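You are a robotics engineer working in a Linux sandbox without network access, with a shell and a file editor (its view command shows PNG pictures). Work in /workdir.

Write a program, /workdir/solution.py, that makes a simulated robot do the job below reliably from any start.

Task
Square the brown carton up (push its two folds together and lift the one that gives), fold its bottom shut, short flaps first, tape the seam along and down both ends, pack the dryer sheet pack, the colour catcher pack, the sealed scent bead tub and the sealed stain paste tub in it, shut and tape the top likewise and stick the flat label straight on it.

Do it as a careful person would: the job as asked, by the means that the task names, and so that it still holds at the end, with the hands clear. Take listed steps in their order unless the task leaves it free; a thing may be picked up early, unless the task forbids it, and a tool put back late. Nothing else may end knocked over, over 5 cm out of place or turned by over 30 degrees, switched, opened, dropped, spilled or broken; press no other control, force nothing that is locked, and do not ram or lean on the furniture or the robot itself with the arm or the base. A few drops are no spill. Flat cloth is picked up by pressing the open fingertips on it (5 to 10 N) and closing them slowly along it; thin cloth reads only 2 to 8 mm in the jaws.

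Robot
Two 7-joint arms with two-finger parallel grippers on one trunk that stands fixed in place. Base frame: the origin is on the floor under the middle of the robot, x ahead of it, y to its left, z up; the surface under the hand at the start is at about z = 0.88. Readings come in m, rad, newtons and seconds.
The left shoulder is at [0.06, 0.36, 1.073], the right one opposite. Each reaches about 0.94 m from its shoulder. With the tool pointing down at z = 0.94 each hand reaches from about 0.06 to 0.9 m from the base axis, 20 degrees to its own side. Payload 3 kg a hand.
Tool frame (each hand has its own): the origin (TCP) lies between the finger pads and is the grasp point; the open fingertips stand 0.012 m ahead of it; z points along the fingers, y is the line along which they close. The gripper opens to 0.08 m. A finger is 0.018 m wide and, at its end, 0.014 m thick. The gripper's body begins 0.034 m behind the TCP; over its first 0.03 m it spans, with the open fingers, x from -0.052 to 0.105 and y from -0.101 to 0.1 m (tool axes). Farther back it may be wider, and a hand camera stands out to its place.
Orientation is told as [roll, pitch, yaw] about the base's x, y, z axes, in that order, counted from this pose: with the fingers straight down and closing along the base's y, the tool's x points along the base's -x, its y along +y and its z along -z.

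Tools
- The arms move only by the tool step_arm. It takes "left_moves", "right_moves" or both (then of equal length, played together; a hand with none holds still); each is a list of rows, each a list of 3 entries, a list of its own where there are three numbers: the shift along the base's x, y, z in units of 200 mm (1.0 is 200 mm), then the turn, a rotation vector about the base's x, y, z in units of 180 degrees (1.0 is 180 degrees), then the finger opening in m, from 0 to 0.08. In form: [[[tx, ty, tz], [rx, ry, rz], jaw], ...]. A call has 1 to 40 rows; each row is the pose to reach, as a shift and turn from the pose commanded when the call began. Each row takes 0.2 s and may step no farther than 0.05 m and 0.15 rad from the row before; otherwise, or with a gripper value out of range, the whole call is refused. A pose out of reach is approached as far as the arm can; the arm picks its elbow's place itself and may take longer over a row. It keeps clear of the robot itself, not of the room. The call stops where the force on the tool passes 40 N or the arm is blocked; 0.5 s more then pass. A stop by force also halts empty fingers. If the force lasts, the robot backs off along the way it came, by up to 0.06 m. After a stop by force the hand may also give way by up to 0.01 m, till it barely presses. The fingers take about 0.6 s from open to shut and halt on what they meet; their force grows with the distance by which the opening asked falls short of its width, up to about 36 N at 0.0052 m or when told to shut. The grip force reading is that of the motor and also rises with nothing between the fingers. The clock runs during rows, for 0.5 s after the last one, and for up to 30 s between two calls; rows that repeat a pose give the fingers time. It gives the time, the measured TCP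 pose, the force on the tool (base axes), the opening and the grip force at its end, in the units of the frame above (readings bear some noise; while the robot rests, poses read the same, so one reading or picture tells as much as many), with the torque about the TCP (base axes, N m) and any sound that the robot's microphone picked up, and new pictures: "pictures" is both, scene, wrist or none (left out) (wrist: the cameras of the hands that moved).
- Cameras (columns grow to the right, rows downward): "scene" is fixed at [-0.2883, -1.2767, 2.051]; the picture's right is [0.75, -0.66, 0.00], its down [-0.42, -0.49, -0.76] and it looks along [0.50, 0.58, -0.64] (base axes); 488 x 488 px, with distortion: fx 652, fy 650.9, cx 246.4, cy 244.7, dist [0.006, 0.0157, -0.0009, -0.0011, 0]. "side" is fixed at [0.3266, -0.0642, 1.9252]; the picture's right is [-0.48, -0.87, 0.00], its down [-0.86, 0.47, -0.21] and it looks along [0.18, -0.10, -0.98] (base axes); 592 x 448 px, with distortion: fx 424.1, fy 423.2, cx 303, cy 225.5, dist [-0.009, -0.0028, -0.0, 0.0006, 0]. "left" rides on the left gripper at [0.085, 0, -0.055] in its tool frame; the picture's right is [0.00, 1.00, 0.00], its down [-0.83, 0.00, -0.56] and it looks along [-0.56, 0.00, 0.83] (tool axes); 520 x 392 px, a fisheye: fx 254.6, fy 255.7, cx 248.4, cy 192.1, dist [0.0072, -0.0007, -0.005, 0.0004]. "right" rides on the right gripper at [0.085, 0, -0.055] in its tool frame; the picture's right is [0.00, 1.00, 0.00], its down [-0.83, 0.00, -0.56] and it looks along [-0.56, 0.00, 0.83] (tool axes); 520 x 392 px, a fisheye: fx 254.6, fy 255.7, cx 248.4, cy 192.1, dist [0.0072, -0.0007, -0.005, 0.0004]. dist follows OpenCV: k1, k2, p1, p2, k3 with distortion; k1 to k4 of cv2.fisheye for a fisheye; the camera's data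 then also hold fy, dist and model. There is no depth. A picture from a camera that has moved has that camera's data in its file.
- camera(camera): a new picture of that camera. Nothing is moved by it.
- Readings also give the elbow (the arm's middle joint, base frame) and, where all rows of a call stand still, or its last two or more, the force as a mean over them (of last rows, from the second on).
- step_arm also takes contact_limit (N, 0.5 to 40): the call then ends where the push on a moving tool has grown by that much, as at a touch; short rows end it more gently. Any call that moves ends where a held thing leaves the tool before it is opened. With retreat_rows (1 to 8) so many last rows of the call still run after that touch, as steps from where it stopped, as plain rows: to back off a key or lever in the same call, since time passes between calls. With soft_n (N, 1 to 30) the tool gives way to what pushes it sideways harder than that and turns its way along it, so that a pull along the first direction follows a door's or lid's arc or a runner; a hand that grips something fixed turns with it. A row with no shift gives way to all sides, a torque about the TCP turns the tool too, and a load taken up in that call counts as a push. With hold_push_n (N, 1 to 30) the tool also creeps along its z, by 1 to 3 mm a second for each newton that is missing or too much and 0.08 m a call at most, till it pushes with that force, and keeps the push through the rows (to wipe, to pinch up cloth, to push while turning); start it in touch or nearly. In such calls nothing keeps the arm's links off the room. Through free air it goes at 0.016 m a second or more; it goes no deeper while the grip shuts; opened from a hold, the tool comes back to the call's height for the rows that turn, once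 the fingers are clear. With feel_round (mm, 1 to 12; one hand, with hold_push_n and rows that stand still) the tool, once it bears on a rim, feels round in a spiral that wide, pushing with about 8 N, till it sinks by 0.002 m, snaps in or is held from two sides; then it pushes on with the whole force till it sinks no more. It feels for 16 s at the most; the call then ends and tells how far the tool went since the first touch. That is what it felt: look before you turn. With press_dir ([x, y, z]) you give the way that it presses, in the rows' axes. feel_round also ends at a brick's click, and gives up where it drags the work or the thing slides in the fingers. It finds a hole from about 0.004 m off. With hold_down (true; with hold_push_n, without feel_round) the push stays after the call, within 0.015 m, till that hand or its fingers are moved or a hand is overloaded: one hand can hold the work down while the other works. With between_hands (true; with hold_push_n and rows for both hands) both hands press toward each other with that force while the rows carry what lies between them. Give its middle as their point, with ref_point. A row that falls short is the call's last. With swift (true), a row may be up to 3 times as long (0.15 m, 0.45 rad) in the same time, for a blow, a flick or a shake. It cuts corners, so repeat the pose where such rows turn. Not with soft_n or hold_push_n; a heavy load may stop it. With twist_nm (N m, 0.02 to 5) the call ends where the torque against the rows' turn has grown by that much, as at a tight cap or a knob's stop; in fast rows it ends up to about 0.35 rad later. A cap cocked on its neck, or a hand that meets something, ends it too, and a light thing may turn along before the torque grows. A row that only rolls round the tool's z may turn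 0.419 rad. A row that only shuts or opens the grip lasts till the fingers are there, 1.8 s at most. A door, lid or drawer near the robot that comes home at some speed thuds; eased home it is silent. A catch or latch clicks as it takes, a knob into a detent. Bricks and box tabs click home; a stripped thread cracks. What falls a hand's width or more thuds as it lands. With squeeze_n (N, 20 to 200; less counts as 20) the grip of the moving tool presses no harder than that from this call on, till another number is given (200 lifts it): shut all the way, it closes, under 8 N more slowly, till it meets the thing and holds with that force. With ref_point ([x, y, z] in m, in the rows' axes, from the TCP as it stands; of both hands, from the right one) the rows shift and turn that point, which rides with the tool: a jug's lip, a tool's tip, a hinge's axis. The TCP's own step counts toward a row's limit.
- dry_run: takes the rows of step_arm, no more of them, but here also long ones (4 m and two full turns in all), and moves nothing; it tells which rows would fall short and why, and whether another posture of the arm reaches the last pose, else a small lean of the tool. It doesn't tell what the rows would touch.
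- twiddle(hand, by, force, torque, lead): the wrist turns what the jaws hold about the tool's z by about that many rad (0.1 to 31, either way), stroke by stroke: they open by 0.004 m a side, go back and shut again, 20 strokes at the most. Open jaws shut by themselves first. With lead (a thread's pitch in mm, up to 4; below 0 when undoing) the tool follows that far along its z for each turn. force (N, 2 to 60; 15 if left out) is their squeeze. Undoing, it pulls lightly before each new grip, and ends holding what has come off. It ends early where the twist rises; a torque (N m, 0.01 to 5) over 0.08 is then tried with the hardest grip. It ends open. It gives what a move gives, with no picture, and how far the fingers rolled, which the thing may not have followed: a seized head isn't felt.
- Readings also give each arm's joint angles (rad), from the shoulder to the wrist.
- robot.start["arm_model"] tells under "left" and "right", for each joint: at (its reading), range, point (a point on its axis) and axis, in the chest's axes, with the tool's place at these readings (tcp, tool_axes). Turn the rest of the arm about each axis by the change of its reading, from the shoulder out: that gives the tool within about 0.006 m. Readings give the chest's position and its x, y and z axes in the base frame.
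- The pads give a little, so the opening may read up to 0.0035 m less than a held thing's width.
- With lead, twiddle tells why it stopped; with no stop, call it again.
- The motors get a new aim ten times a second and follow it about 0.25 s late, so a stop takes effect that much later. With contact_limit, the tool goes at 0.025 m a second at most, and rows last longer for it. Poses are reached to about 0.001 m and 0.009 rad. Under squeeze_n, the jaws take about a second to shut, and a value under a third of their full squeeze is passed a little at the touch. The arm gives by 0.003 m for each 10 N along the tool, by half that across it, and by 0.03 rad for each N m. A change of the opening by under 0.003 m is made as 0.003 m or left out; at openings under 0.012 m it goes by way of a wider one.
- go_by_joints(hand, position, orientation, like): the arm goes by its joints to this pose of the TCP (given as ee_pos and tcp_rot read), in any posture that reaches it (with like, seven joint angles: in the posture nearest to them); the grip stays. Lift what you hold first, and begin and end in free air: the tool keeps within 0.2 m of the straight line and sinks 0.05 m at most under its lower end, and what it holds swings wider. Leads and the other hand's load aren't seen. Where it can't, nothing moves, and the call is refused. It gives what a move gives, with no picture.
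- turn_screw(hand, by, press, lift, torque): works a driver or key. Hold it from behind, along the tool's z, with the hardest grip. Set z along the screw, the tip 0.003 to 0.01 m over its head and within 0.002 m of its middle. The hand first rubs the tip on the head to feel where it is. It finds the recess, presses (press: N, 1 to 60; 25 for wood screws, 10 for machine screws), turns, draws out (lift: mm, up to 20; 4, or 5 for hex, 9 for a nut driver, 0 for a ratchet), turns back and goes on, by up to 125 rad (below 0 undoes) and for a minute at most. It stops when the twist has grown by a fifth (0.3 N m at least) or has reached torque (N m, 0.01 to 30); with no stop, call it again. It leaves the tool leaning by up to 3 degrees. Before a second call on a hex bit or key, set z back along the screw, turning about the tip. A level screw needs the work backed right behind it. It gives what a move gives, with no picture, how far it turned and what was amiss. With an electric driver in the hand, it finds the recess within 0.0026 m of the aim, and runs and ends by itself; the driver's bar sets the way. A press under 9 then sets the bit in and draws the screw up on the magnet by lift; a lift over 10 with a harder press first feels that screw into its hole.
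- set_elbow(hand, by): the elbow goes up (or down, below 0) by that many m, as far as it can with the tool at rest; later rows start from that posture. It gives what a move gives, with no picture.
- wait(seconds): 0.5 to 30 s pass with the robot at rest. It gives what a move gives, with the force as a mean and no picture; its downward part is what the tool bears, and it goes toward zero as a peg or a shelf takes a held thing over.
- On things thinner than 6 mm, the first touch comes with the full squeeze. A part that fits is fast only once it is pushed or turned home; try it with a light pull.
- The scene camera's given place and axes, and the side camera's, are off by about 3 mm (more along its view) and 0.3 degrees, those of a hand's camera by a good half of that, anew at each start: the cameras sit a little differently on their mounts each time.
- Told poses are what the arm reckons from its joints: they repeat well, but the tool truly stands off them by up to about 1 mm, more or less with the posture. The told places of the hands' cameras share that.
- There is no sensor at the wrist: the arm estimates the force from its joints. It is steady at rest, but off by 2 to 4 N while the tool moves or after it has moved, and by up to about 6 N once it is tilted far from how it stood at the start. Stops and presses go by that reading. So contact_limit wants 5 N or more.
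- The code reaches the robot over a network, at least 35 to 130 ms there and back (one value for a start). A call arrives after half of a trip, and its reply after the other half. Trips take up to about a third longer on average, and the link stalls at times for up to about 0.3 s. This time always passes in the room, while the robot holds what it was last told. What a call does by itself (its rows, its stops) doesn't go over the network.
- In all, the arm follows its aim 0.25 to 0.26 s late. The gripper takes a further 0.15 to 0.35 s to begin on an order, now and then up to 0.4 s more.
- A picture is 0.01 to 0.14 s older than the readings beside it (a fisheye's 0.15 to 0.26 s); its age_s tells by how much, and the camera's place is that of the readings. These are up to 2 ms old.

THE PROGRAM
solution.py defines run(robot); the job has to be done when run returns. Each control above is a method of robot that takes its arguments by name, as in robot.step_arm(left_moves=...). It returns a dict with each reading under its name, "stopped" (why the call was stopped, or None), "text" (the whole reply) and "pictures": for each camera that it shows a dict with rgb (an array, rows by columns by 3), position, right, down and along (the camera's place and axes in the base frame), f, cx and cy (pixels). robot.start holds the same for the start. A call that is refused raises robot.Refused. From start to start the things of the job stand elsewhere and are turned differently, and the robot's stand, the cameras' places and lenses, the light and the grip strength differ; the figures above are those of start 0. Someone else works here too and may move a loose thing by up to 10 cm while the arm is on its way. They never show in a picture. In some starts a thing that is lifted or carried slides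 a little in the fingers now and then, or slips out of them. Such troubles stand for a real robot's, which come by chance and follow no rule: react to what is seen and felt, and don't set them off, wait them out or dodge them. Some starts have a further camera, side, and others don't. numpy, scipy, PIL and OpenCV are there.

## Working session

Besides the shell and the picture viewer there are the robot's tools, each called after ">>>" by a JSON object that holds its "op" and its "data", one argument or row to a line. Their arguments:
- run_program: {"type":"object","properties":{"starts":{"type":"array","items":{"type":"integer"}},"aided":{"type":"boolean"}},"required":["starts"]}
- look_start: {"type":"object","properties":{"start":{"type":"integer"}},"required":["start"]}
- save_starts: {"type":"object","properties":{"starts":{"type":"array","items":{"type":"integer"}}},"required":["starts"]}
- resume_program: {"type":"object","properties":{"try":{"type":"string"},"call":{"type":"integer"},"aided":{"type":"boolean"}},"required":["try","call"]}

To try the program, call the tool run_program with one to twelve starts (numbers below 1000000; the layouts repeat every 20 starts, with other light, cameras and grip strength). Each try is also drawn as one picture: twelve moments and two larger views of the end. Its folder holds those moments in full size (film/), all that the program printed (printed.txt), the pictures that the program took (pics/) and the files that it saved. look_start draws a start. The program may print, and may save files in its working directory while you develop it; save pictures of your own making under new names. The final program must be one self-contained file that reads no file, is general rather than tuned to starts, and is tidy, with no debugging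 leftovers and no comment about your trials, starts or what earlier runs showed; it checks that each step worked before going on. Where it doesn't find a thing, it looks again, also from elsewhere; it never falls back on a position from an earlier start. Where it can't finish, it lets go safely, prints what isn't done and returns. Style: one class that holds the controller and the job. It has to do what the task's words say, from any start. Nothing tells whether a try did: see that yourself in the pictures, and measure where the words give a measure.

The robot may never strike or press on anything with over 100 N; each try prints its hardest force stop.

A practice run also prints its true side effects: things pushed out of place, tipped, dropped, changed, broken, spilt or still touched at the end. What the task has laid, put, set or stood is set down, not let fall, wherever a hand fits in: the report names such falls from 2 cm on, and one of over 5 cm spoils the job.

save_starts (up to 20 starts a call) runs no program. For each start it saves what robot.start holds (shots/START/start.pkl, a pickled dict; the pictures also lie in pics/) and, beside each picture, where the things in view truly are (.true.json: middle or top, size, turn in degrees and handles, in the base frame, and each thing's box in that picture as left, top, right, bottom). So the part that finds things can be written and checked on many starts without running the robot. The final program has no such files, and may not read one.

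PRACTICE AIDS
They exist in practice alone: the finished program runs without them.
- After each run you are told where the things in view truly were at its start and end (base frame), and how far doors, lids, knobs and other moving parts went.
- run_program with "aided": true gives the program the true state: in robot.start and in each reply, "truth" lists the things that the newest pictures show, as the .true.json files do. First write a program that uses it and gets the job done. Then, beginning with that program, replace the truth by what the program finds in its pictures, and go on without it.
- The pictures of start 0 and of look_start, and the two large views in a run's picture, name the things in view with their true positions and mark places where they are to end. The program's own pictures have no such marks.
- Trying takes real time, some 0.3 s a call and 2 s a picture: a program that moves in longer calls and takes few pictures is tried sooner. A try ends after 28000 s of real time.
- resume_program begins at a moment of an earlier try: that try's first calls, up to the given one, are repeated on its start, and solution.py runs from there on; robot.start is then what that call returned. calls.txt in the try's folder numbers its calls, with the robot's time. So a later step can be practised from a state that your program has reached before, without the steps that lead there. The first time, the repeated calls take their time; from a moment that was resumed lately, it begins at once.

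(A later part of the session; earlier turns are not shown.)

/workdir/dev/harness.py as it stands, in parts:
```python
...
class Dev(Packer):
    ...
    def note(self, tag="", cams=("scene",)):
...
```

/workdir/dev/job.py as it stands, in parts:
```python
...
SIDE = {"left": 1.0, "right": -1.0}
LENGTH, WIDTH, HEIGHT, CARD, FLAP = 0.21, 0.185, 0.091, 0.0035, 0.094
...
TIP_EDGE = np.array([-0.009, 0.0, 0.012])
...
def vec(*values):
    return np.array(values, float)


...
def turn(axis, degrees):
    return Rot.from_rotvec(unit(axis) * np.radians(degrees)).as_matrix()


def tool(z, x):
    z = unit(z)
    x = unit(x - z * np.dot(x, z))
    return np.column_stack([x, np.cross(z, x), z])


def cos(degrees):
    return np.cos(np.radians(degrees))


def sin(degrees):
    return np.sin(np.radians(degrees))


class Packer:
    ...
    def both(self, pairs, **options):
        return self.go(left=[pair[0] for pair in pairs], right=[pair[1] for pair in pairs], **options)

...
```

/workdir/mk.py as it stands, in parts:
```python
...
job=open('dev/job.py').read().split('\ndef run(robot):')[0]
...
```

>>> {"op": "resume_program", "data": {
  "try": "027_start11",
  "call": 56,
  "aided": true
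}}

```text
start 11: the program ran to its end; ended at 165 s after 22 calls; force stops 0; side effects: none; picture: runs/028_start11/film.png
truly, at the start (base frame, m): brown carton middle [0.553, -0.233, 0.882], turned -89.0 degrees; dryer sheet pack middle [0.52, 0.075, 0.917], turned -90.0 degrees; brown carton inside top [0.513, -0.234, 0.976], turned -89.0 degrees; colour catcher pack middle [0.52, -0.035, 0.915], turned -90.0 degrees; sealed scent bead tub middle [0.44, 0.075, 0.916], turned -90.0 degrees; sealed stain paste tub middle [0.44, -0.035, 0.912], turned -90.0 degrees; flat label middle [0.64, 0.02, 0.967], turned -90.0 degrees; label feeder middle [0.666, 0.02, 0.929], turned -90.0 degrees; supplies work board middle [0.565, 0.02, 0.886], turned -90.0 degrees; brown carton back bottom flap middle [0.464, -0.42, 0.892], turned to 0.0 degrees (shut 90.0, open 0.0); brown carton back wall middle [0.557, -0.418, 0.892], turned to 178.0 degrees (shut 90.0, open 0.0); brown carton right bottom flap middle [0.469, -0.433, 0.885], turned to -0.0 degrees (shut 90.0, open 0.0); brown carton right wall middle [0.557, -0.431, 0.885], turned to 2.0 degrees (shut 90.0, open 0.0); brown carton back top flap middle [0.65, -0.416, 0.892], turned to 0.0 degrees (shut 90.0, open 0.0); brown carton right top flap middle [0.646, -0.429, 0.885], turned to -0.0 degrees (shut 90.0, open 0.0); brown carton front bottom flap middle [0.46, -0.235, 0.882], turned to 0.0 degrees (shut 90.0, open 0.0)
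truly, at the end (base frame, m): brown carton middle [0.402, -0.314, 1.019], turned -83.0 degrees; dryer sheet pack middle [0.52, 0.075, 0.917], turned -90.0 degrees; brown carton inside top [0.496, -0.302, 1.059], turned -83.0 degrees; colour catcher pack middle [0.52, -0.035, 0.915], turned -90.0 degrees; sealed scent bead tub middle [0.44, 0.075, 0.916], turned -90.0 degrees; sealed stain paste tub middle [0.44, -0.035, 0.912], turned -90.0 degrees; flat label middle [0.64, 0.02, 0.967], turned -90.0 degrees; brown carton right bottom flap middle [0.505, -0.37, 1.084], turned to 60.3 degrees (shut 90.0, open 0.0); brown carton right wall middle [0.509, -0.411, 1.019], turned to 88.3 degrees (shut 90.0, open 0.0); brown carton left bottom flap middle [0.487, -0.239, 1.085], turned to 59.4 degrees (shut 90.0, open 0.0); brown carton left wall middle [0.483, -0.199, 1.019], turned to 88.3 degrees (shut 90.0, open 0.0); brown carton back bottom flap middle [0.59, -0.296, 1.112], turned to 0.0 degrees (shut 90.0, open 0.0); brown carton front bottom flap middle [0.402, -0.314, 1.112], turned to 0.1 degrees (shut 90.0, open 0.0); brown carton back wall middle [0.59, -0.296, 1.019], turned to 91.7 degrees (shut 90.0, open 0.0); brown carton right top flap middle [0.509, -0.411, 0.93], turned to -0.0 degrees (shut 90.0, open 0.0); brown carton left top flap middle [0.483, -0.199, 0.93], turned to -0.0 degrees (shut 90.0, open 0.0)
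truly, parts that move: brown carton back bottom flap turns from 90 (shut) to 0 (open) degrees: 0 at the start, 0 to 0 on the way, 0 at the end; brown carton back wall turns from 90 (shut) to 0 (open) degrees: 178 at the start, 47.8 to 178 on the way, 91.7 at the end; brown carton right bottom flap turns from 90 (shut) to 0 (open) degrees: -0 at the start, -0 to 100.8 on the way, 60.3 at the end; brown carton right wall turns from 90 (shut) to 0 (open) degrees: 2 at the start, 2 to 132.2 on the way, 88.3 at the end; brown carton back top flap turns from 90 (shut) to 0 (open) degrees: 0 at the start, 0 to 0.2 on the way, 0.2 at the end; brown carton right top flap turns from 90 (shut) to 0 (open) degrees: -0 at the start, -0 to -0 on the way, -0 at the end; brown carton front bottom flap turns from 90 (shut) to 0 (open) degrees: 0 at the start, 0 to 0.1 on the way, 0.1 at the end; brown carton left wall turns from 90 (shut) to 0 (open) degrees: 2 at the start, 2 to 132.2 on the way, 88.3 at the end
   [57] left hand out of reach, approached as far as the arm can: row 18 (row 18: the arm is stretched; short by 0.005 m and 0.14 rad)
[58] above [0.402, -0.32, 1.019] -88.0 90 a=88.0 lB=60 rB=60 F [ 0. -1.  1.] [ 2. -0.  0.] err [ 63 111  63] [-11  -2  -2]
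[60] short down [0.402, -0.32, 1.019] -88.0 90 a=88.0 lB=60 rB=60 F [ 1. -1.  3.] [-1. -2. -1.] err [ 64 111  64] [-11  -2  -2]
[63] far 20 [0.403, -0.314, 1.019] -83.0 90 a=88.3 lB=59 rB=60 F [ 1. -1.  3.] [2. 0. 0.] err [ 64 111  64] [-11  -2  -2]
[65] far 50 [0.403, -0.314, 1.019] -83.0 90 a=88.3 lB=59 rB=60 F [ 1. -1.  3.] [ 0. -0. -1.] err [ 64 111  64] [-11  -1  -2]
[67] far 80 [0.403, -0.314, 1.019] -83.0 90 a=88.3 lB=59 rB=60 F [ 1. -1.  3.] [-2. -0. -1.] err [ 64 111  64] [-11  -1  -2]
   [68] left hand out of reach, approached as far as the arm can: row 8 (row 8: the arm is stretched; short by 0.012 m and 0.0 rad)
[70] left at near [0.403, -0.315, 1.02] -83.0 90 a=88.3 lB=59 rB=70 F [-2. -0. -0.] [-1. -0.  6.] err [ 62 112  51] [-10  -2   1]
[72] near 40 [0.402, -0.315, 1.02] -83.0 90 a=88.3 lB=59 rB=70 F [-3. -0. -0.] [-2.  0.  5.] err [ 62 113  51] [-10  -1   1]
[74] near 94 [0.402, -0.315, 1.02] -83.0 90 a=88.3 lB=59 rB=70 F [-1. -1.  1.] [-1.  0.  6.] err [ 62 113  51] [-10  -1   1]
[76] held [0.402, -0.314, 1.019] -83.0 90 a=88.3 lB=59 rB=60 F [-1. -1. -1.] [-0. -1. -1.] err [ 62 113  51] [-10  -1  -2]
[76]  t=164.4
     l p=[ 0.5608 -0.1166  1.1264] F=[-0.7, -0.6, -1.0] T=[-0.03, 0.11, 0.06] w=0.0297 q=[-1.28 -0.44  1.86  1.9   1.29  0.77  1.81]
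     r p=[ 0.4909 -0.4919  1.1388] F=[-0.3, -0.7, -1.0] T=[-0.02, -0.05, -0.29] w=0.0299 q=[-0.17  0.01 -0.5   2.03  0.81  1.85  0.81]
```

```bash
cd /workdir && ls && cat dev/job.py
```

```text
dev
kin.py
mk.py
mont.py
ortho.py
pics
runs
shots
showtruth.py
solution.py
start0
v
import numpy as np
import cv2
from scipy.spatial.transform import Rotation as Rot

X, Y, Z = np.eye(3)
DOWN = np.diag([-1.0, 1.0, -1.0])
SIDE = {"left": 1.0, "right": -1.0}

LENGTH, WIDTH, HEIGHT, CARD, FLAP = 0.21, 0.185, 0.091, 0.0035, 0.094
SHORT_HINGE = 0.041
TIP_EDGE = np.array([-0.009, 0.0, 0.012])
HEEL = np.array([-0.052, 0.0, -0.034])


def vec(*values):
    return np.array(values, float)


def unit(v):
    return np.asarray(v, float) / np.linalg.norm(v)


def turn(axis, degrees):
    return Rot.from_rotvec(unit(axis) * np.radians(degrees)).as_matrix()


def tool(z, x):
    z = unit(z)
    x = unit(x - z * np.dot(x, z))
    return np.column_stack([x, np.cross(z, x), z])


def cos(degrees):
    return np.cos(np.radians(degrees))


def sin(degrees):
    return np.sin(np.radians(degrees))


class Packer:
    def __init__(self, robot):
        self.robot = robot
        self.now = robot.start
        self.aim = {hand: self.measured(hand) for hand in SIDE}
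        self.jaw = {hand: 0.08 for hand in SIDE}
        self.table = 0.88

    def measured(self, hand):
        return (np.array(self.now[hand + "_ee_pos"], float),
                Rot.from_euler("xyz", self.now[hand + "_tcp_rot"]).as_matrix() @ DOWN)

    def force(self, hand):
        return np.array(self.now.get(hand + "_mean force", self.now[hand + "_wrist_force"]), float)

    def play(self, rows, **options):
        count = len(next(iter(rows.values())))
        for first in range(0, count, 40):
            moves = {}
            for hand, path in rows.items():
                p0, R0 = self.aim[hand]
                moves[hand + "_moves"] = [[((p - p0) / 0.2).tolist(),
                                           (Rot.from_matrix(R @ R0.T).as_rotvec() / np.pi).tolist(), float(jaw)]
                                          for p, R, jaw in path[first:first + 40]]
            self.now = self.robot.step_arm(**moves, **options)
            loose = self.now["stopped"] or "soft_n" in options or "hold_push_n" in options
            for hand, path in rows.items():
                p, R, self.jaw[hand] = path[first:first + 40][-1]
                self.aim[hand] = self.measured(hand) if loose else (p, R)
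            if self.now["stopped"]:
                return False
        return True

    def go(self, left=None, right=None, speed=0.2, spin=0.65, hold=0, **options):
        ways = {}
        for hand, way in (("left", left), ("right", right)):
            if way is None:
                continue
            ways[hand] = [(*self.aim[hand], self.jaw[hand])]
            for point in [way] if isinstance(way, tuple) else way:
                point = point + (None,) * (3 - len(point))
                ways[hand].append(tuple(old if new is None else new for new, old in zip(point, ways[hand][-1])))
        rows = {hand: [] for hand in ways}
        for k in range(1, max(len(way) for way in ways.values())):
            legs = {hand: (way[min(k - 1, len(way) - 1)], way[min(k, len(way) - 1)]) for hand, way in ways.items()}
            turns = {hand: Rot.from_matrix(b[1] @ a[1].T).as_rotvec() for hand, (a, b) in legs.items()}
            seconds = max(max(np.linalg.norm(b[0] - a[0]) / speed, np.linalg.norm(turns[hand]) / spin)
                          for hand, (a, b) in legs.items())
            count = max(1, int(np.ceil(seconds / 0.2 - 1e-6)))
            for hand, (a, b) in legs.items():
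                rows[hand] += [(a[0] + t * (b[0] - a[0]), Rot.from_rotvec(t * turns[hand]).as_matrix() @ a[1], b[2])
                               for t in np.arange(1, count + 1) / count]
        return self.play({hand: path + path[-1:] * hold for hand, path in rows.items()}, **options)

    def free(self, *hands):
        for hand in hands or SIDE:
            self.aim[hand] = self.measured(hand)

    def both(self, pairs, **options):
        return self.go(left=[pair[0] for pair in pairs], right=[pair[1] for pair in pairs], **options)

    # ---- squaring

    def drag_flat(self):
        middle, along = self.find_flat()
        self.go(right=[(middle + 0.15 * Z, tool(-Z, np.cross(along, Z)), 0.08), (middle + 0.035 * Z,)],
                left=(self.spot + vec(-0.05, 0.37, 0.27), tool(-Z, Y), 0.05))
        self.go(right=(middle + 0.01 * Z,), contact_limit=8)
        self.go(right=(vec(*self.spot[:2], self.aim["right"][0][2]), DOWN), speed=0.05, spin=0.3, hold_push_n=8)
        self.go(right=(self.spot + 0.1 * Z,))
        self.free()

    def fold_poses(self, fold, angle, press, shift=0.0, tilt=-8.0, cover=0.0045, lean=0.0, up=0.0):
        corner = fold - shift * Y
        R = turn(X, -tilt) @ tool(-Z, Y)
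        height = 0.002 + 0.012 * cos(tilt) + 0.009 * abs(sin(tilt))

        def wall(z):
            return CARD * sin(angle) - max(0.0, z - CARD * (1 + cos(angle))) * cos(angle) / sin(angle)

        stop = max(wall(height + p[2]) - p[1] for p in (R @ TIP_EDGE, R @ vec(-0.009, 0, 0.007), R @ HEEL))
        edge = corner + vec(0, -LENGTH - WIDTH * cos(angle) - CARD * sin(angle),
                            CARD + WIDTH * sin(angle) - CARD * cos(angle))
        slope = min(lean, 90 - angle)
        tip = edge + cover * vec(0, sin(slope), -cos(slope))
        R2 = turn(X, lean) @ tool(-Z, Y)
        return ((corner + vec(0, stop - press / 2, height + up), R, 0.05),
                (tip - R2 @ vec(0.009, 0, 0.012) + vec(0, press / 2, up), R2, 0.05))

    def square_up(self):
        middle, along = self.find_flat()
        fold = middle + (LENGTH + WIDTH) / 2 * Y

        def arc(*steps, **options):
            self.both([self.fold_poses(fold, *step) for step in steps], **options)
            self.note("arc %s" % (steps[-1],))

        arc((2, -0.016, 0, -8, 0.0045, 0, 0.1), (2, -0.016, 0, -8, 0.0045, 0, 0.02))
        arc((2, -0.016), (2, 0.016), (7, 0.017, 0.002), (14, 0.016, 0.006), speed=0.03)
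        arc((20, 0.009, 0.03), (28, 0.007, 0.08), (36, 0.006, 0.125), (40, 0.005, 0.13, 8), speed=0.06)
        arc((50, 0.004, 0.13, 20), (60, 0.004, 0.13, 24), (68, 0.003, 0.13, 24, 0.0045, 8), speed=0.06)
        arc((76, 0.001, 0.13, 24, 0.006, 14), (82, 0.0, 0.13, 24, 0.015, 14), (88, 0.0, 0.13, 24, 0.035, 8), speed=0.05)
        self.go(right=(None,), hold=8, hold_push_n=12)
        self.note("pinned")
        self.state()
        corner = fold - 0.13 * Y

        def on_top(hand, angle, up):
            along = 0.04 if hand == "left" else LENGTH - 0.015
            return (corner + vec(0, -along - WIDTH * cos(angle), 2 * CARD + WIDTH * sin(angle) + 0.013 + up),
                    turn(X, -12 * SIDE[hand]) @ tool(-Z, Y))

        p = self.aim["left"][0]
        self.go(left=[(p + vec(0, 0.01, 0.03),), (p + vec(0, 0.015, 0.23),), on_top("left", 88, 0.025)])
        self.go(left=on_top("left", 88, -0.005), speed=0.03)
        self.note("on top")
        p = self.aim["right"][0]
        self.go(right=[(p + vec(0, -0.008, 0.015),), (p + vec(0, -0.008, 0.07),)], speed=0.1)
        self.free("right")
        self.go(right=[on_top("right", 88, 0.015), on_top("right", 88, -0.005)], speed=0.04)
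        p = self.aim["left"][0]
        self.go(left=[(p + 0.03 * Z,), (p + vec(0, 0.17, 0.06),)])
        self.go(right=[on_top("right", a, -0.004) for a in range(90, 131, 4)], speed=0.06)
        self.note("over")
        self.now = self.robot.wait(seconds=25)
        self.note("overbent")
        self.go(right=[on_top("right", a, -0.004) for a in range(128, 87, -4)], speed=0.06)
        self.go(right=on_top("right", 88, 0.03), speed=0.04)
        self.note("square")

    # ---- turning the carton over

    def squeeze_poses(self, axis, roll, tilt, gap):
        R = turn(Y, roll) @ turn(X, -tilt) @ tool(Y, Z)
        right = axis - (LENGTH / 2 + CARD + gap + 0.009 * abs(sin(tilt))) * Y - R @ vec(0, 0, 0.012)
        pivot = turn(Z, 12) @ turn(X, 24) @ tool(-Y, Z)
        left = axis + (LENGTH / 2 + CARD + gap) * Y - pivot @ vec(0.009, 0.014 * np.sign(-pivot[1, 1]), 0.012)
        return (left, pivot, 0.0), (right, R, 0.07)

    def roll_over(self, centre, half, grip, goal, rolls, tilts):
        """half: half sizes (x, z) at the start; grip: axis from the centre."""
        def squeeze(k, gap, up):
            angle = k * (rolls[1] - rolls[0])
            c = centre + k * (goal - centre)
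            c[2] = self.table + up + half[0] * abs(sin(angle)) + half[1] * abs(cos(angle))
            return self.squeeze_poses(c + turn(Y, angle) @ grip, rolls[0] + angle, tilts[0] + k * (tilts[1] - tilts[0]), gap)

        self.both([squeeze(0, 0.04, 0.12), squeeze(0, 0.03, 0)])
        self.note("beside")
        self.both([squeeze(0, -0.005, 0)], speed=0.03, hold=2)
        self.note("squeezed")
        self.both([squeeze(0, -0.005, 0.012)], speed=0.04)
        self.both([squeeze(k, -0.005, 0.012) for k in np.linspace(0, 1, 19)[1:]], speed=0.12, spin=0.5)
        self.note("turned")
        self.both([squeeze(1, -0.005, 0.0), squeeze(1, 0.01, 0.0)], speed=0.03)
        self.both([squeeze(1, 0.03, 0.03)])
        self.note("down")

    def stand_up(self):
        centre = self.find_lying()
        self.go(right=(centre + vec(-0.02, -0.2, 0.2), DOWN), left=(centre + vec(-0.02, 0.22, 0.2), DOWN))
        self.roll_over(centre, (HEIGHT / 2 + FLAP, WIDTH / 2 + CARD), 0.028 * Z, self.spot, (-90, 0), (0, 0))
        self.centre = vec(*self.spot[:2], self.table + HEIGHT / 2 + FLAP)

    # ---- short flaps

    def flap_pose(self, hand, angle, tilt=0.0, away=0.0):
        s = SIDE[hand]
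        lever = 0.034
        point = vec(0, s * (LENGTH / 2 + CARD / 2 - lever * sin(angle) + CARD / 2 * cos(angle) + away),
                    SHORT_HINGE + lever * cos(angle) + CARD / 2 * sin(angle))
        R = turn(X, s * tilt) @ tool(-s * Y, Z)
        return self.centre + point - R @ TIP_EDGE, R, 0.07

    def fold_short(self):
        self.both([[self.flap_pose(h, 0, 0, 0.03) for h in SIDE]])
        for angles in ((0, 15, 30), (45, 60), (70, 80, 90), (97, 104)):
            self.both([[self.flap_pose(h, a, 15 * a / 104) for h in SIDE] for a in angles], speed=0.03)
            self.note("short %d" % angles[-1])
        self.now = self.robot.wait(seconds=25)
        self.note("dwelt")
        self.both([[self.flap_pose(h, a, 15, away) for h in SIDE] for a, away in ((80, 0), (60, 0), (30, 0), (10, 0.04))], speed=0.05)
        self.note("released")

    # ---- long flaps

    def long_pose(self, hand, side, angle, up=0.0, out=0.0):
        """side: +1 far flap, -1 near flap."""
        s = SIDE[hand]
        lever, jaw = 0.078, 0.03
        point = vec(side * (WIDTH / 2 + CARD / 2 - lever * sin(angle) + CARD / 2 * cos(angle)), s * (LENGTH / 2 - 0.02 + out),
                    HEIGHT / 2 + lever * cos(angle) + CARD / 2 * sin(angle) + up)
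        R = turn(X, s * 30) @ tool(-s * Y, Z)
        return self.centre + point - R @ TIP_EDGE - side * jaw / 2 * X, R, jaw

    def fold_long(self):
        R = turn(Y, 28) @ DOWN

        def on_short(height, jaw, y):
            return self.centre + vec(-0.062, y, SHORT_HINGE + CARD / 2 + height) - R @ TIP_EDGE, R, jaw

        p = self.aim["left"][0]
        self.go(left=[(p + vec(0, 0, 0.14),), (p + vec(0, -0.04, 0.16), DOWN), on_short(0.12, 0.08, 0.01)],
                right=[(self.aim["right"][0] + 0.03 * Z,), self.long_pose("right", 1, -8, 0.0, 0.05)])
        self.note("above")
        self.go(left=[on_short(0.05, 0.08, 0.01), on_short(0.03, 0.07, 0.012), on_short(-0.006, 0.07, 0.015)], speed=0.04)
        self.note("short down")
        self.go(right=self.long_pose("right", 1, -8), speed=0.05)
        for angles in ((0, 10, 20), (30, 40, 50), (60, 70, 80)):
            self.go(right=[self.long_pose("right", 1, a) for a in angles], speed=0.05)
            self.note("far %d" % angles[-1])
        self.go(left=[on_short(0.14, 0.07, 0.015)], speed=0.1)
        self.go(left=[self.long_pose("left", -1, -8, 0.08, 0.04), self.long_pose("left", -1, -8, 0.0, 0.04), self.long_pose("left", -1, -8)],
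                right=self.long_pose("right", 1, 91))
        self.note("left at near")
        for angles in ((0, 10, 20, 30, 40), (50, 60, 70, 80, 90, 94)):
            self.go(left=[self.long_pose("left", -1, a) for a in angles], speed=0.05)
            self.note("near %d" % angles[-1])
        self.go(right=[self.long_pose("right", 1, 90, 0.02), self.long_pose("right", 1, 90, 0.06, 0.08)])
        self.note("held")
```

```bash
cd /workdir && cat dev/harness.py mk.py mont.py kin.py
```

```text
import pickle, copy
np.set_printoptions(precision=4, suppress=True, linewidth=160)


class Spy:
    def __init__(self, robot, owner):
        self._r, self._o = robot, owner
        self.start, self.Refused = robot.start, robot.Refused

    def __getattr__(self, name):
        def call(**k):
            o = self._o
            o.states[o.n] = copy.deepcopy({a: v for a, v in o.__dict__.items() if a not in ("robot", "now", "states", "shots", "truth", "quiet")})
            r = getattr(self._r, name)(**k)
            o.n += 1
            extra = [l for l in r["text"].split("\n") if not l.startswith(("left_", "right_", "chest", "clock", "truth", "left joints", "right joints", "stops so far"))]
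            if extra and name != "camera":
                print("   [%d]" % o.n, " | ".join(extra)[:330])
            if name == "camera":
                o.truth.update({t["name"]: t for t in r.get("truth", [])})
                o.shots.append((getattr(o, "tag", ""), k["camera"], r["pictures"][k["camera"]], {t["name"]: t for t in r.get("truth", [])}, {h: o.measured(h) for h in SIDE}))
            return r
        return call


class Dev(Packer):
    def __init__(self, robot):
        self.n, self.states, self.shots = 0, {}, []
        self.truth = {t["name"]: t for t in robot.start.get("truth", [])}
        self.quiet = False
        Packer.__init__(self, Spy(robot, self))
        if STATE:
            self.__dict__.update(pickle.loads(STATE))
        elif "supplies work board" in self.truth:
            self.spot = vec(*self.truth["supplies work board"]["centre"]) + vec(-0.065, -0.34, -0.006)

    def snap(self, cam, tag=""):
        self.tag = tag
        return self.robot.camera(camera=cam)

    def note(self, tag="", cams=("scene",)):
        T = {}
        if not self.quiet:
            for cam in cams:
                T.update({t["name"]: t for t in self.snap(cam, tag).get("truth", [])})
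        b = T.get("brown carton", {})
        J = {"".join(w[0] if w != "bottom" else "B" for w in k.split()[2:]): t["now"] for k, t in T.items() if "now" in t}
        a = J.get("lw", J.get("rw", 180 - J.get("bw", 180)))
        print("[%d] %s" % (self.n, tag), b.get("centre"), b.get("yaw"), b.get("tilt"), "a=%.1f" % a,
              " ".join("%s=%.0f" % (k[:2], v) for k, v in sorted(J.items()) if k[-1] == "f" and abs(v) > 0.9),
              "F", np.round(self.force("left")), np.round(self.force("right")),
              "err", *[np.round(1000 * (self.measured(h)[0] - self.aim[h][0])).astype(int) for h in SIDE])

    def state(self, tag=""):
        s = "[%d] %s t=%.1f" % (self.n, tag, self.now["clock"])
        for h in SIDE:
            s += "\n     %s p=%s F=%s T=%s w=%.4f q=%s" % (h[0], self.measured(h)[0], self.now[h + "_wrist_force"], self.now[h + "_torque"], self.now[h + "_gripper_width"], np.round(self.now[h + "_joint angles"], 2))
        print(s)

    def true_flat(self):
        self.snap("scene")
        b = self.truth["brown carton"]
        u = turn(Z, b["yaw"]) @ X
        return vec(*b["centre"][:2], 0.88) + (0.1975 - 0.105) * u, u

    def true_lying(self):
        self.snap("scene")
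        b = self.truth["brown carton"]
        return vec(*b["centre"][:2], 0.88 + WIDTH / 2 + CARD)

    def __getattr__(self, name):
        if name.startswith("find_"):
            return getattr(self, "true_" + name[5:])

    def finish(self):
        self.states[self.n] = copy.deepcopy({a: v for a, v in self.__dict__.items() if a not in ("robot", "now", "states", "shots", "truth", "quiet")})
        pickle.dump(self.shots, open("shots.pkl", "wb"))
        pickle.dump(self.states, open("states.pkl", "wb"))


def run(robot):
    c = Dev(robot)
    try:
        script(c)
    finally:
        c.finish()
import sys,glob,pickle,textwrap,os,re
code=sys.argv[1]
if os.path.exists(code): code=open(code).read()
state=b''
if len(sys.argv)>2:
    d=sorted(glob.glob(f'runs/{sys.argv[2]}*'))[-1]
    state=pickle.dumps(pickle.load(open(d+'/states.pkl','rb'))[int(sys.argv[3])])
job=open('dev/job.py').read().split('\ndef run(robot):')[0]
open('solution.py','w').write(job+'\nSTATE = %r\n'%state+open('dev/harness.py').read()+'\n\ndef script(c):\n'+textwrap.indent(code,'    ')+'\n')
compile(open('solution.py').read(),'solution.py','exec')
import sys,pickle,cv2,numpy as np,glob
run=sys.argv[1]
d=sorted(glob.glob(f'runs/{run}*'))[-1]
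S=pickle.load(open(d+'/shots.pkl','rb'))
idx=eval(sys.argv[2]) if len(sys.argv)>2 and sys.argv[2]!='all' else range(len(S))
cols=int(sys.argv[3]) if len(sys.argv)>3 else 3
W=int(sys.argv[4]) if len(sys.argv)>4 else 520
ims=[]
for i in idx:
    if i>=len(S): break
    tag,cam,pic=S[i][:3]
    im=pic['rgb'][:,:,::-1]
    s=min(W/im.shape[1],W*0.77/im.shape[0])
    im=cv2.resize(im,None,fx=s,fy=s,interpolation=cv2.INTER_CUBIC if s>1 else cv2.INTER_AREA)
    c=np.zeros((int(W*0.77)+1,W+1,3),np.uint8); c[:im.shape[0],:im.shape[1]]=im
    cv2.putText(c,f'{i} {tag} {cam}',(3,14),0,0.5,(0,255,255),1)
    ims.append(c)
while len(ims)%cols: ims.append(np.zeros_like(ims[0]))
cv2.imwrite('v/m.png',np.vstack([np.hstack(ims[i:i+cols]) for i in range(0,len(ims),cols)]))
import pickle,numpy as np
from scipy.spatial.transform import Rotation as Rot
M=pickle.load(open('/workdir/shots/11/start.pkl','rb'))['arm_model']
CH=np.array([0,0,1.0731])
def fk(h,q):
    m=M[h]; R=np.eye(3); t=np.zeros(3); P=[];A=[]
    for i in range(7):
        a=np.array(m['axis'][i]); a/=np.linalg.norm(a); p=np.array(m['point'][i])
        P.append(R@p+t+CH); A.append(R@a)
        Ri=Rot.from_rotvec(a*(q[i]-m['at'][i])).as_matrix()
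        t=R@(p-Ri@p)+t; R=R@Ri
    return R@np.array(m['tcp'])+t+CH, R@np.array(m['tool_axes']).T, np.array(P), np.array(A)
def ik(h,p,R,q,iters=150,center=0.05):
    lo,hi=np.array(M[h]['range']).T; q=np.array(q,float)
    for k in range(iters):
        p0,R0,P,A=fk(h,q)
        e=np.r_[p-p0,0.3*Rot.from_matrix(R@R0.T).as_rotvec()]
        J=np.vstack([np.cross(A,p0-P).T,0.3*A.T])
        Jp=J.T@np.linalg.inv(J@J.T+1e-4*np.eye(6))
        z=(2*q-lo-hi)/(hi-lo)
        dq=Jp@e+(np.eye(7)-Jp@J)@(-center*z**5*6)*(k<iters-15)
        dq*=min(1,0.2/(np.abs(dq).max()+1e-9))
        q=np.clip(q+dq,lo,hi)
    p0,R0,P,A=fk(h,q)
    return q,np.linalg.norm(p-p0)+0.3*np.linalg.norm(Rot.from_matrix(R@R0.T).as_rotvec()),np.minimum(q-lo,hi-q).min(),P
```

View /workdir/start0/pics/000_scene.png

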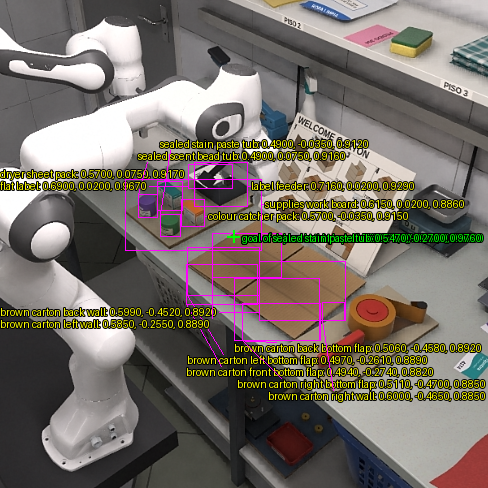

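```bash
cd /workdir && ls runs/ | tail -5 && ls runs/028* && cat runs/028*/printed.txt | tail -40 && python3 mont.py 027 "[-4,-3,-2,-1]" 2 640
```

```text
024_start11
025_start11
026_start11
027_start11
028_start11
calls.txt
film
film.png
pics
printed.txt
shots.pkl
solution.py
states.pkl
   [57] left hand out of reach, approached as far as the arm can: row 18 (row 18: the arm is stretched; short by 0.005 m and 0.14 rad)
[58] above [0.402, -0.32, 1.019] -88.0 90 a=88.0 lB=60 rB=60 F [ 0. -1.  1.] [ 2. -0.  0.] err [ 63 111  63] [-11  -2  -2]
[60] short down [0.402, -0.32, 1.019] -88.0 90 a=88.0 lB=60 rB=60 F [ 1. -1.  3.] [-1. -2. -1.] err [ 64 111  64] [-11  -2  -2]
[63] far 20 [0.403, -0.314, 1.019] -83.0 90 a=88.3 lB=59 rB=60 F [ 1. -1.  3.] [2. 0. 0.] err [ 64 111  64] [-11  -2  -2]
[65] far 50 [0.403, -0.314, 1.019] -83.0 90 a=88.3 lB=59 rB=60 F [ 1. -1.  3.] [ 0. -0. -1.] err [ 64 111  64] [-11  -1  -2]
[67] far 80 [0.403, -0.314, 1.019] -83.0 90 a=88.3 lB=59 rB=60 F [ 1. -1.  3.] [-2. -0. -1.] err [ 64 111  64] [-11  -1  -2]
   [68] left hand out of reach, approached as far as the arm can: row 8 (row 8: the arm is stretched; short by 0.012 m and 0.0 rad)
[70] left at near [0.403, -0.315, 1.02] -83.0 90 a=88.3 lB=59 rB=70 F [-2. -0. -0.] [-1. -0.  6.] err [ 62 112  51] [-10  -2   1]
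[72] near 40 [0.402, -0.315, 1.02] -83.0 90 a=88.3 lB=59 rB=70 F [-3. -0. -0.] [-2.  0.  5.] err [ 62 113  51] [-10  -1   1]
[74] near 94 [0.402, -0.315, 1.02] -83.0 90 a=88.3 lB=59 rB=70 F [-1. -1.  1.] [-1.  0.  6.] err [ 62 113  51] [-10  -1   1]
[76] held [0.402, -0.314, 1.019] -83.0 90 a=88.3 lB=59 rB=60 F [-1. -1. -1.] [-0. -1. -1.] err [ 62 113  51] [-10  -1  -2]
[76]  t=164.4
     l p=[ 0.5608 -0.1166  1.1264] F=[-0.7, -0.6, -1.0] T=[-0.03, 0.11, 0.06] w=0.0297 q=[-1.28 -0.44  1.86  1.9   1.29  0.77  1.81]
     r p=[ 0.4909 -0.4919  1.1388] F=[-0.3, -0.7, -1.0] T=[-0.02, -0.05, -0.29] w=0.0299 q=[-0.17  0.01 -0.5   2.03  0.81  1.85  0.81]
```

View /workdir/v/m.png

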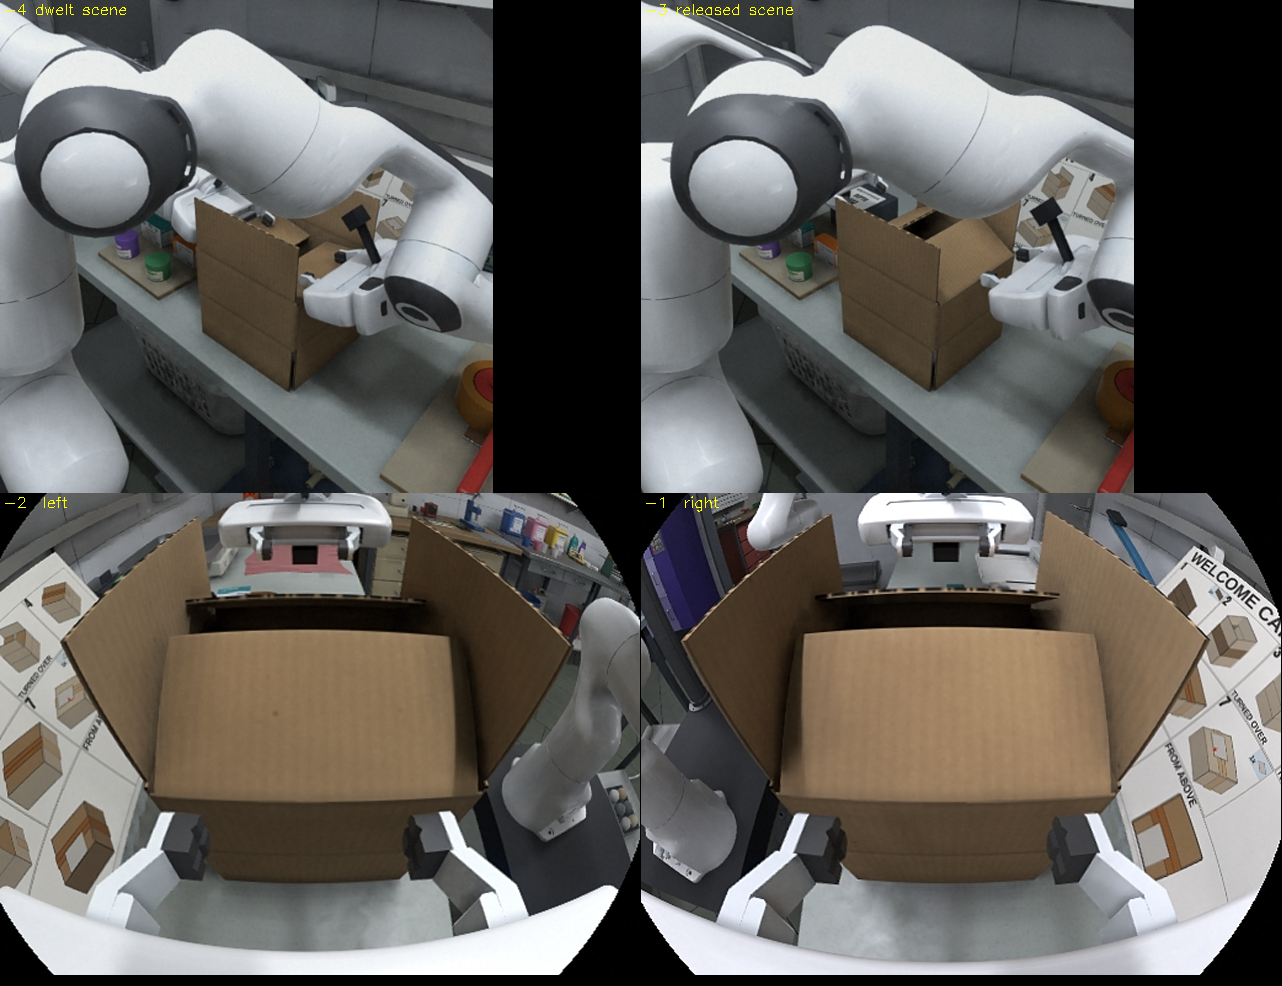

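```bash
cd /workdir && python3 - <<'E'
s=open('dev/job.py').read()
s=s.replace('''loose = self.now["stopped"] or "soft_n" in options or "hold_push_n" in options''','''short = "out of reach" in self.now["text"]
            loose = short or self.now["stopped"] or "soft_n" in options or "hold_push_n" in options''')
i=s.index('    # ---- long flaps')
s=s[:i]+'''    # ---- long flaps

    def long_pose(self, hand, angle, up=0.0, along=0.05):
        s = SIDE[hand]
        lever, jaw = 0.076, 0.02
        point = vec(-s * (WIDTH / 2 + CARD / 2 - lever * sin(angle) + CARD / 2 * cos(angle)), s * along,
                    HEIGHT / 2 + lever * cos(angle) + CARD / 2 * sin(angle) + up)
        R = turn(X, s * 50) @ tool(-s * Y, Z)
        return self.centre + point - R @ TIP_EDGE - s * (jaw / 2 + 0.014) * X, R, jaw

    def fold_long(self):
        self.both([[(self.aim[h][0] + 0.12 * Z,) for h in SIDE], [self.long_pose(h, -10, 0.05) for h in SIDE]])
        self.both([[self.long_pose(h, -10) for h in SIDE]])
        self.note("above")
        for angles in ((0, 4), (8,), (12,), (16,), (20,), (30,), (40, 50), (60, 70), (80, 90), (94,)):
            ok = self.both([[self.long_pose(h, a) for h in SIDE] for a in angles], speed=0.03)
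            self.note("long %d" % angles[-1])
            if not ok:
                break
'''
open('dev/job.py','w').write(s)
E
python3 mk.py "c.fold_long(); c.state(); c.snap('left'); c.snap('right')" 027 56
```

```text
(no output)
```

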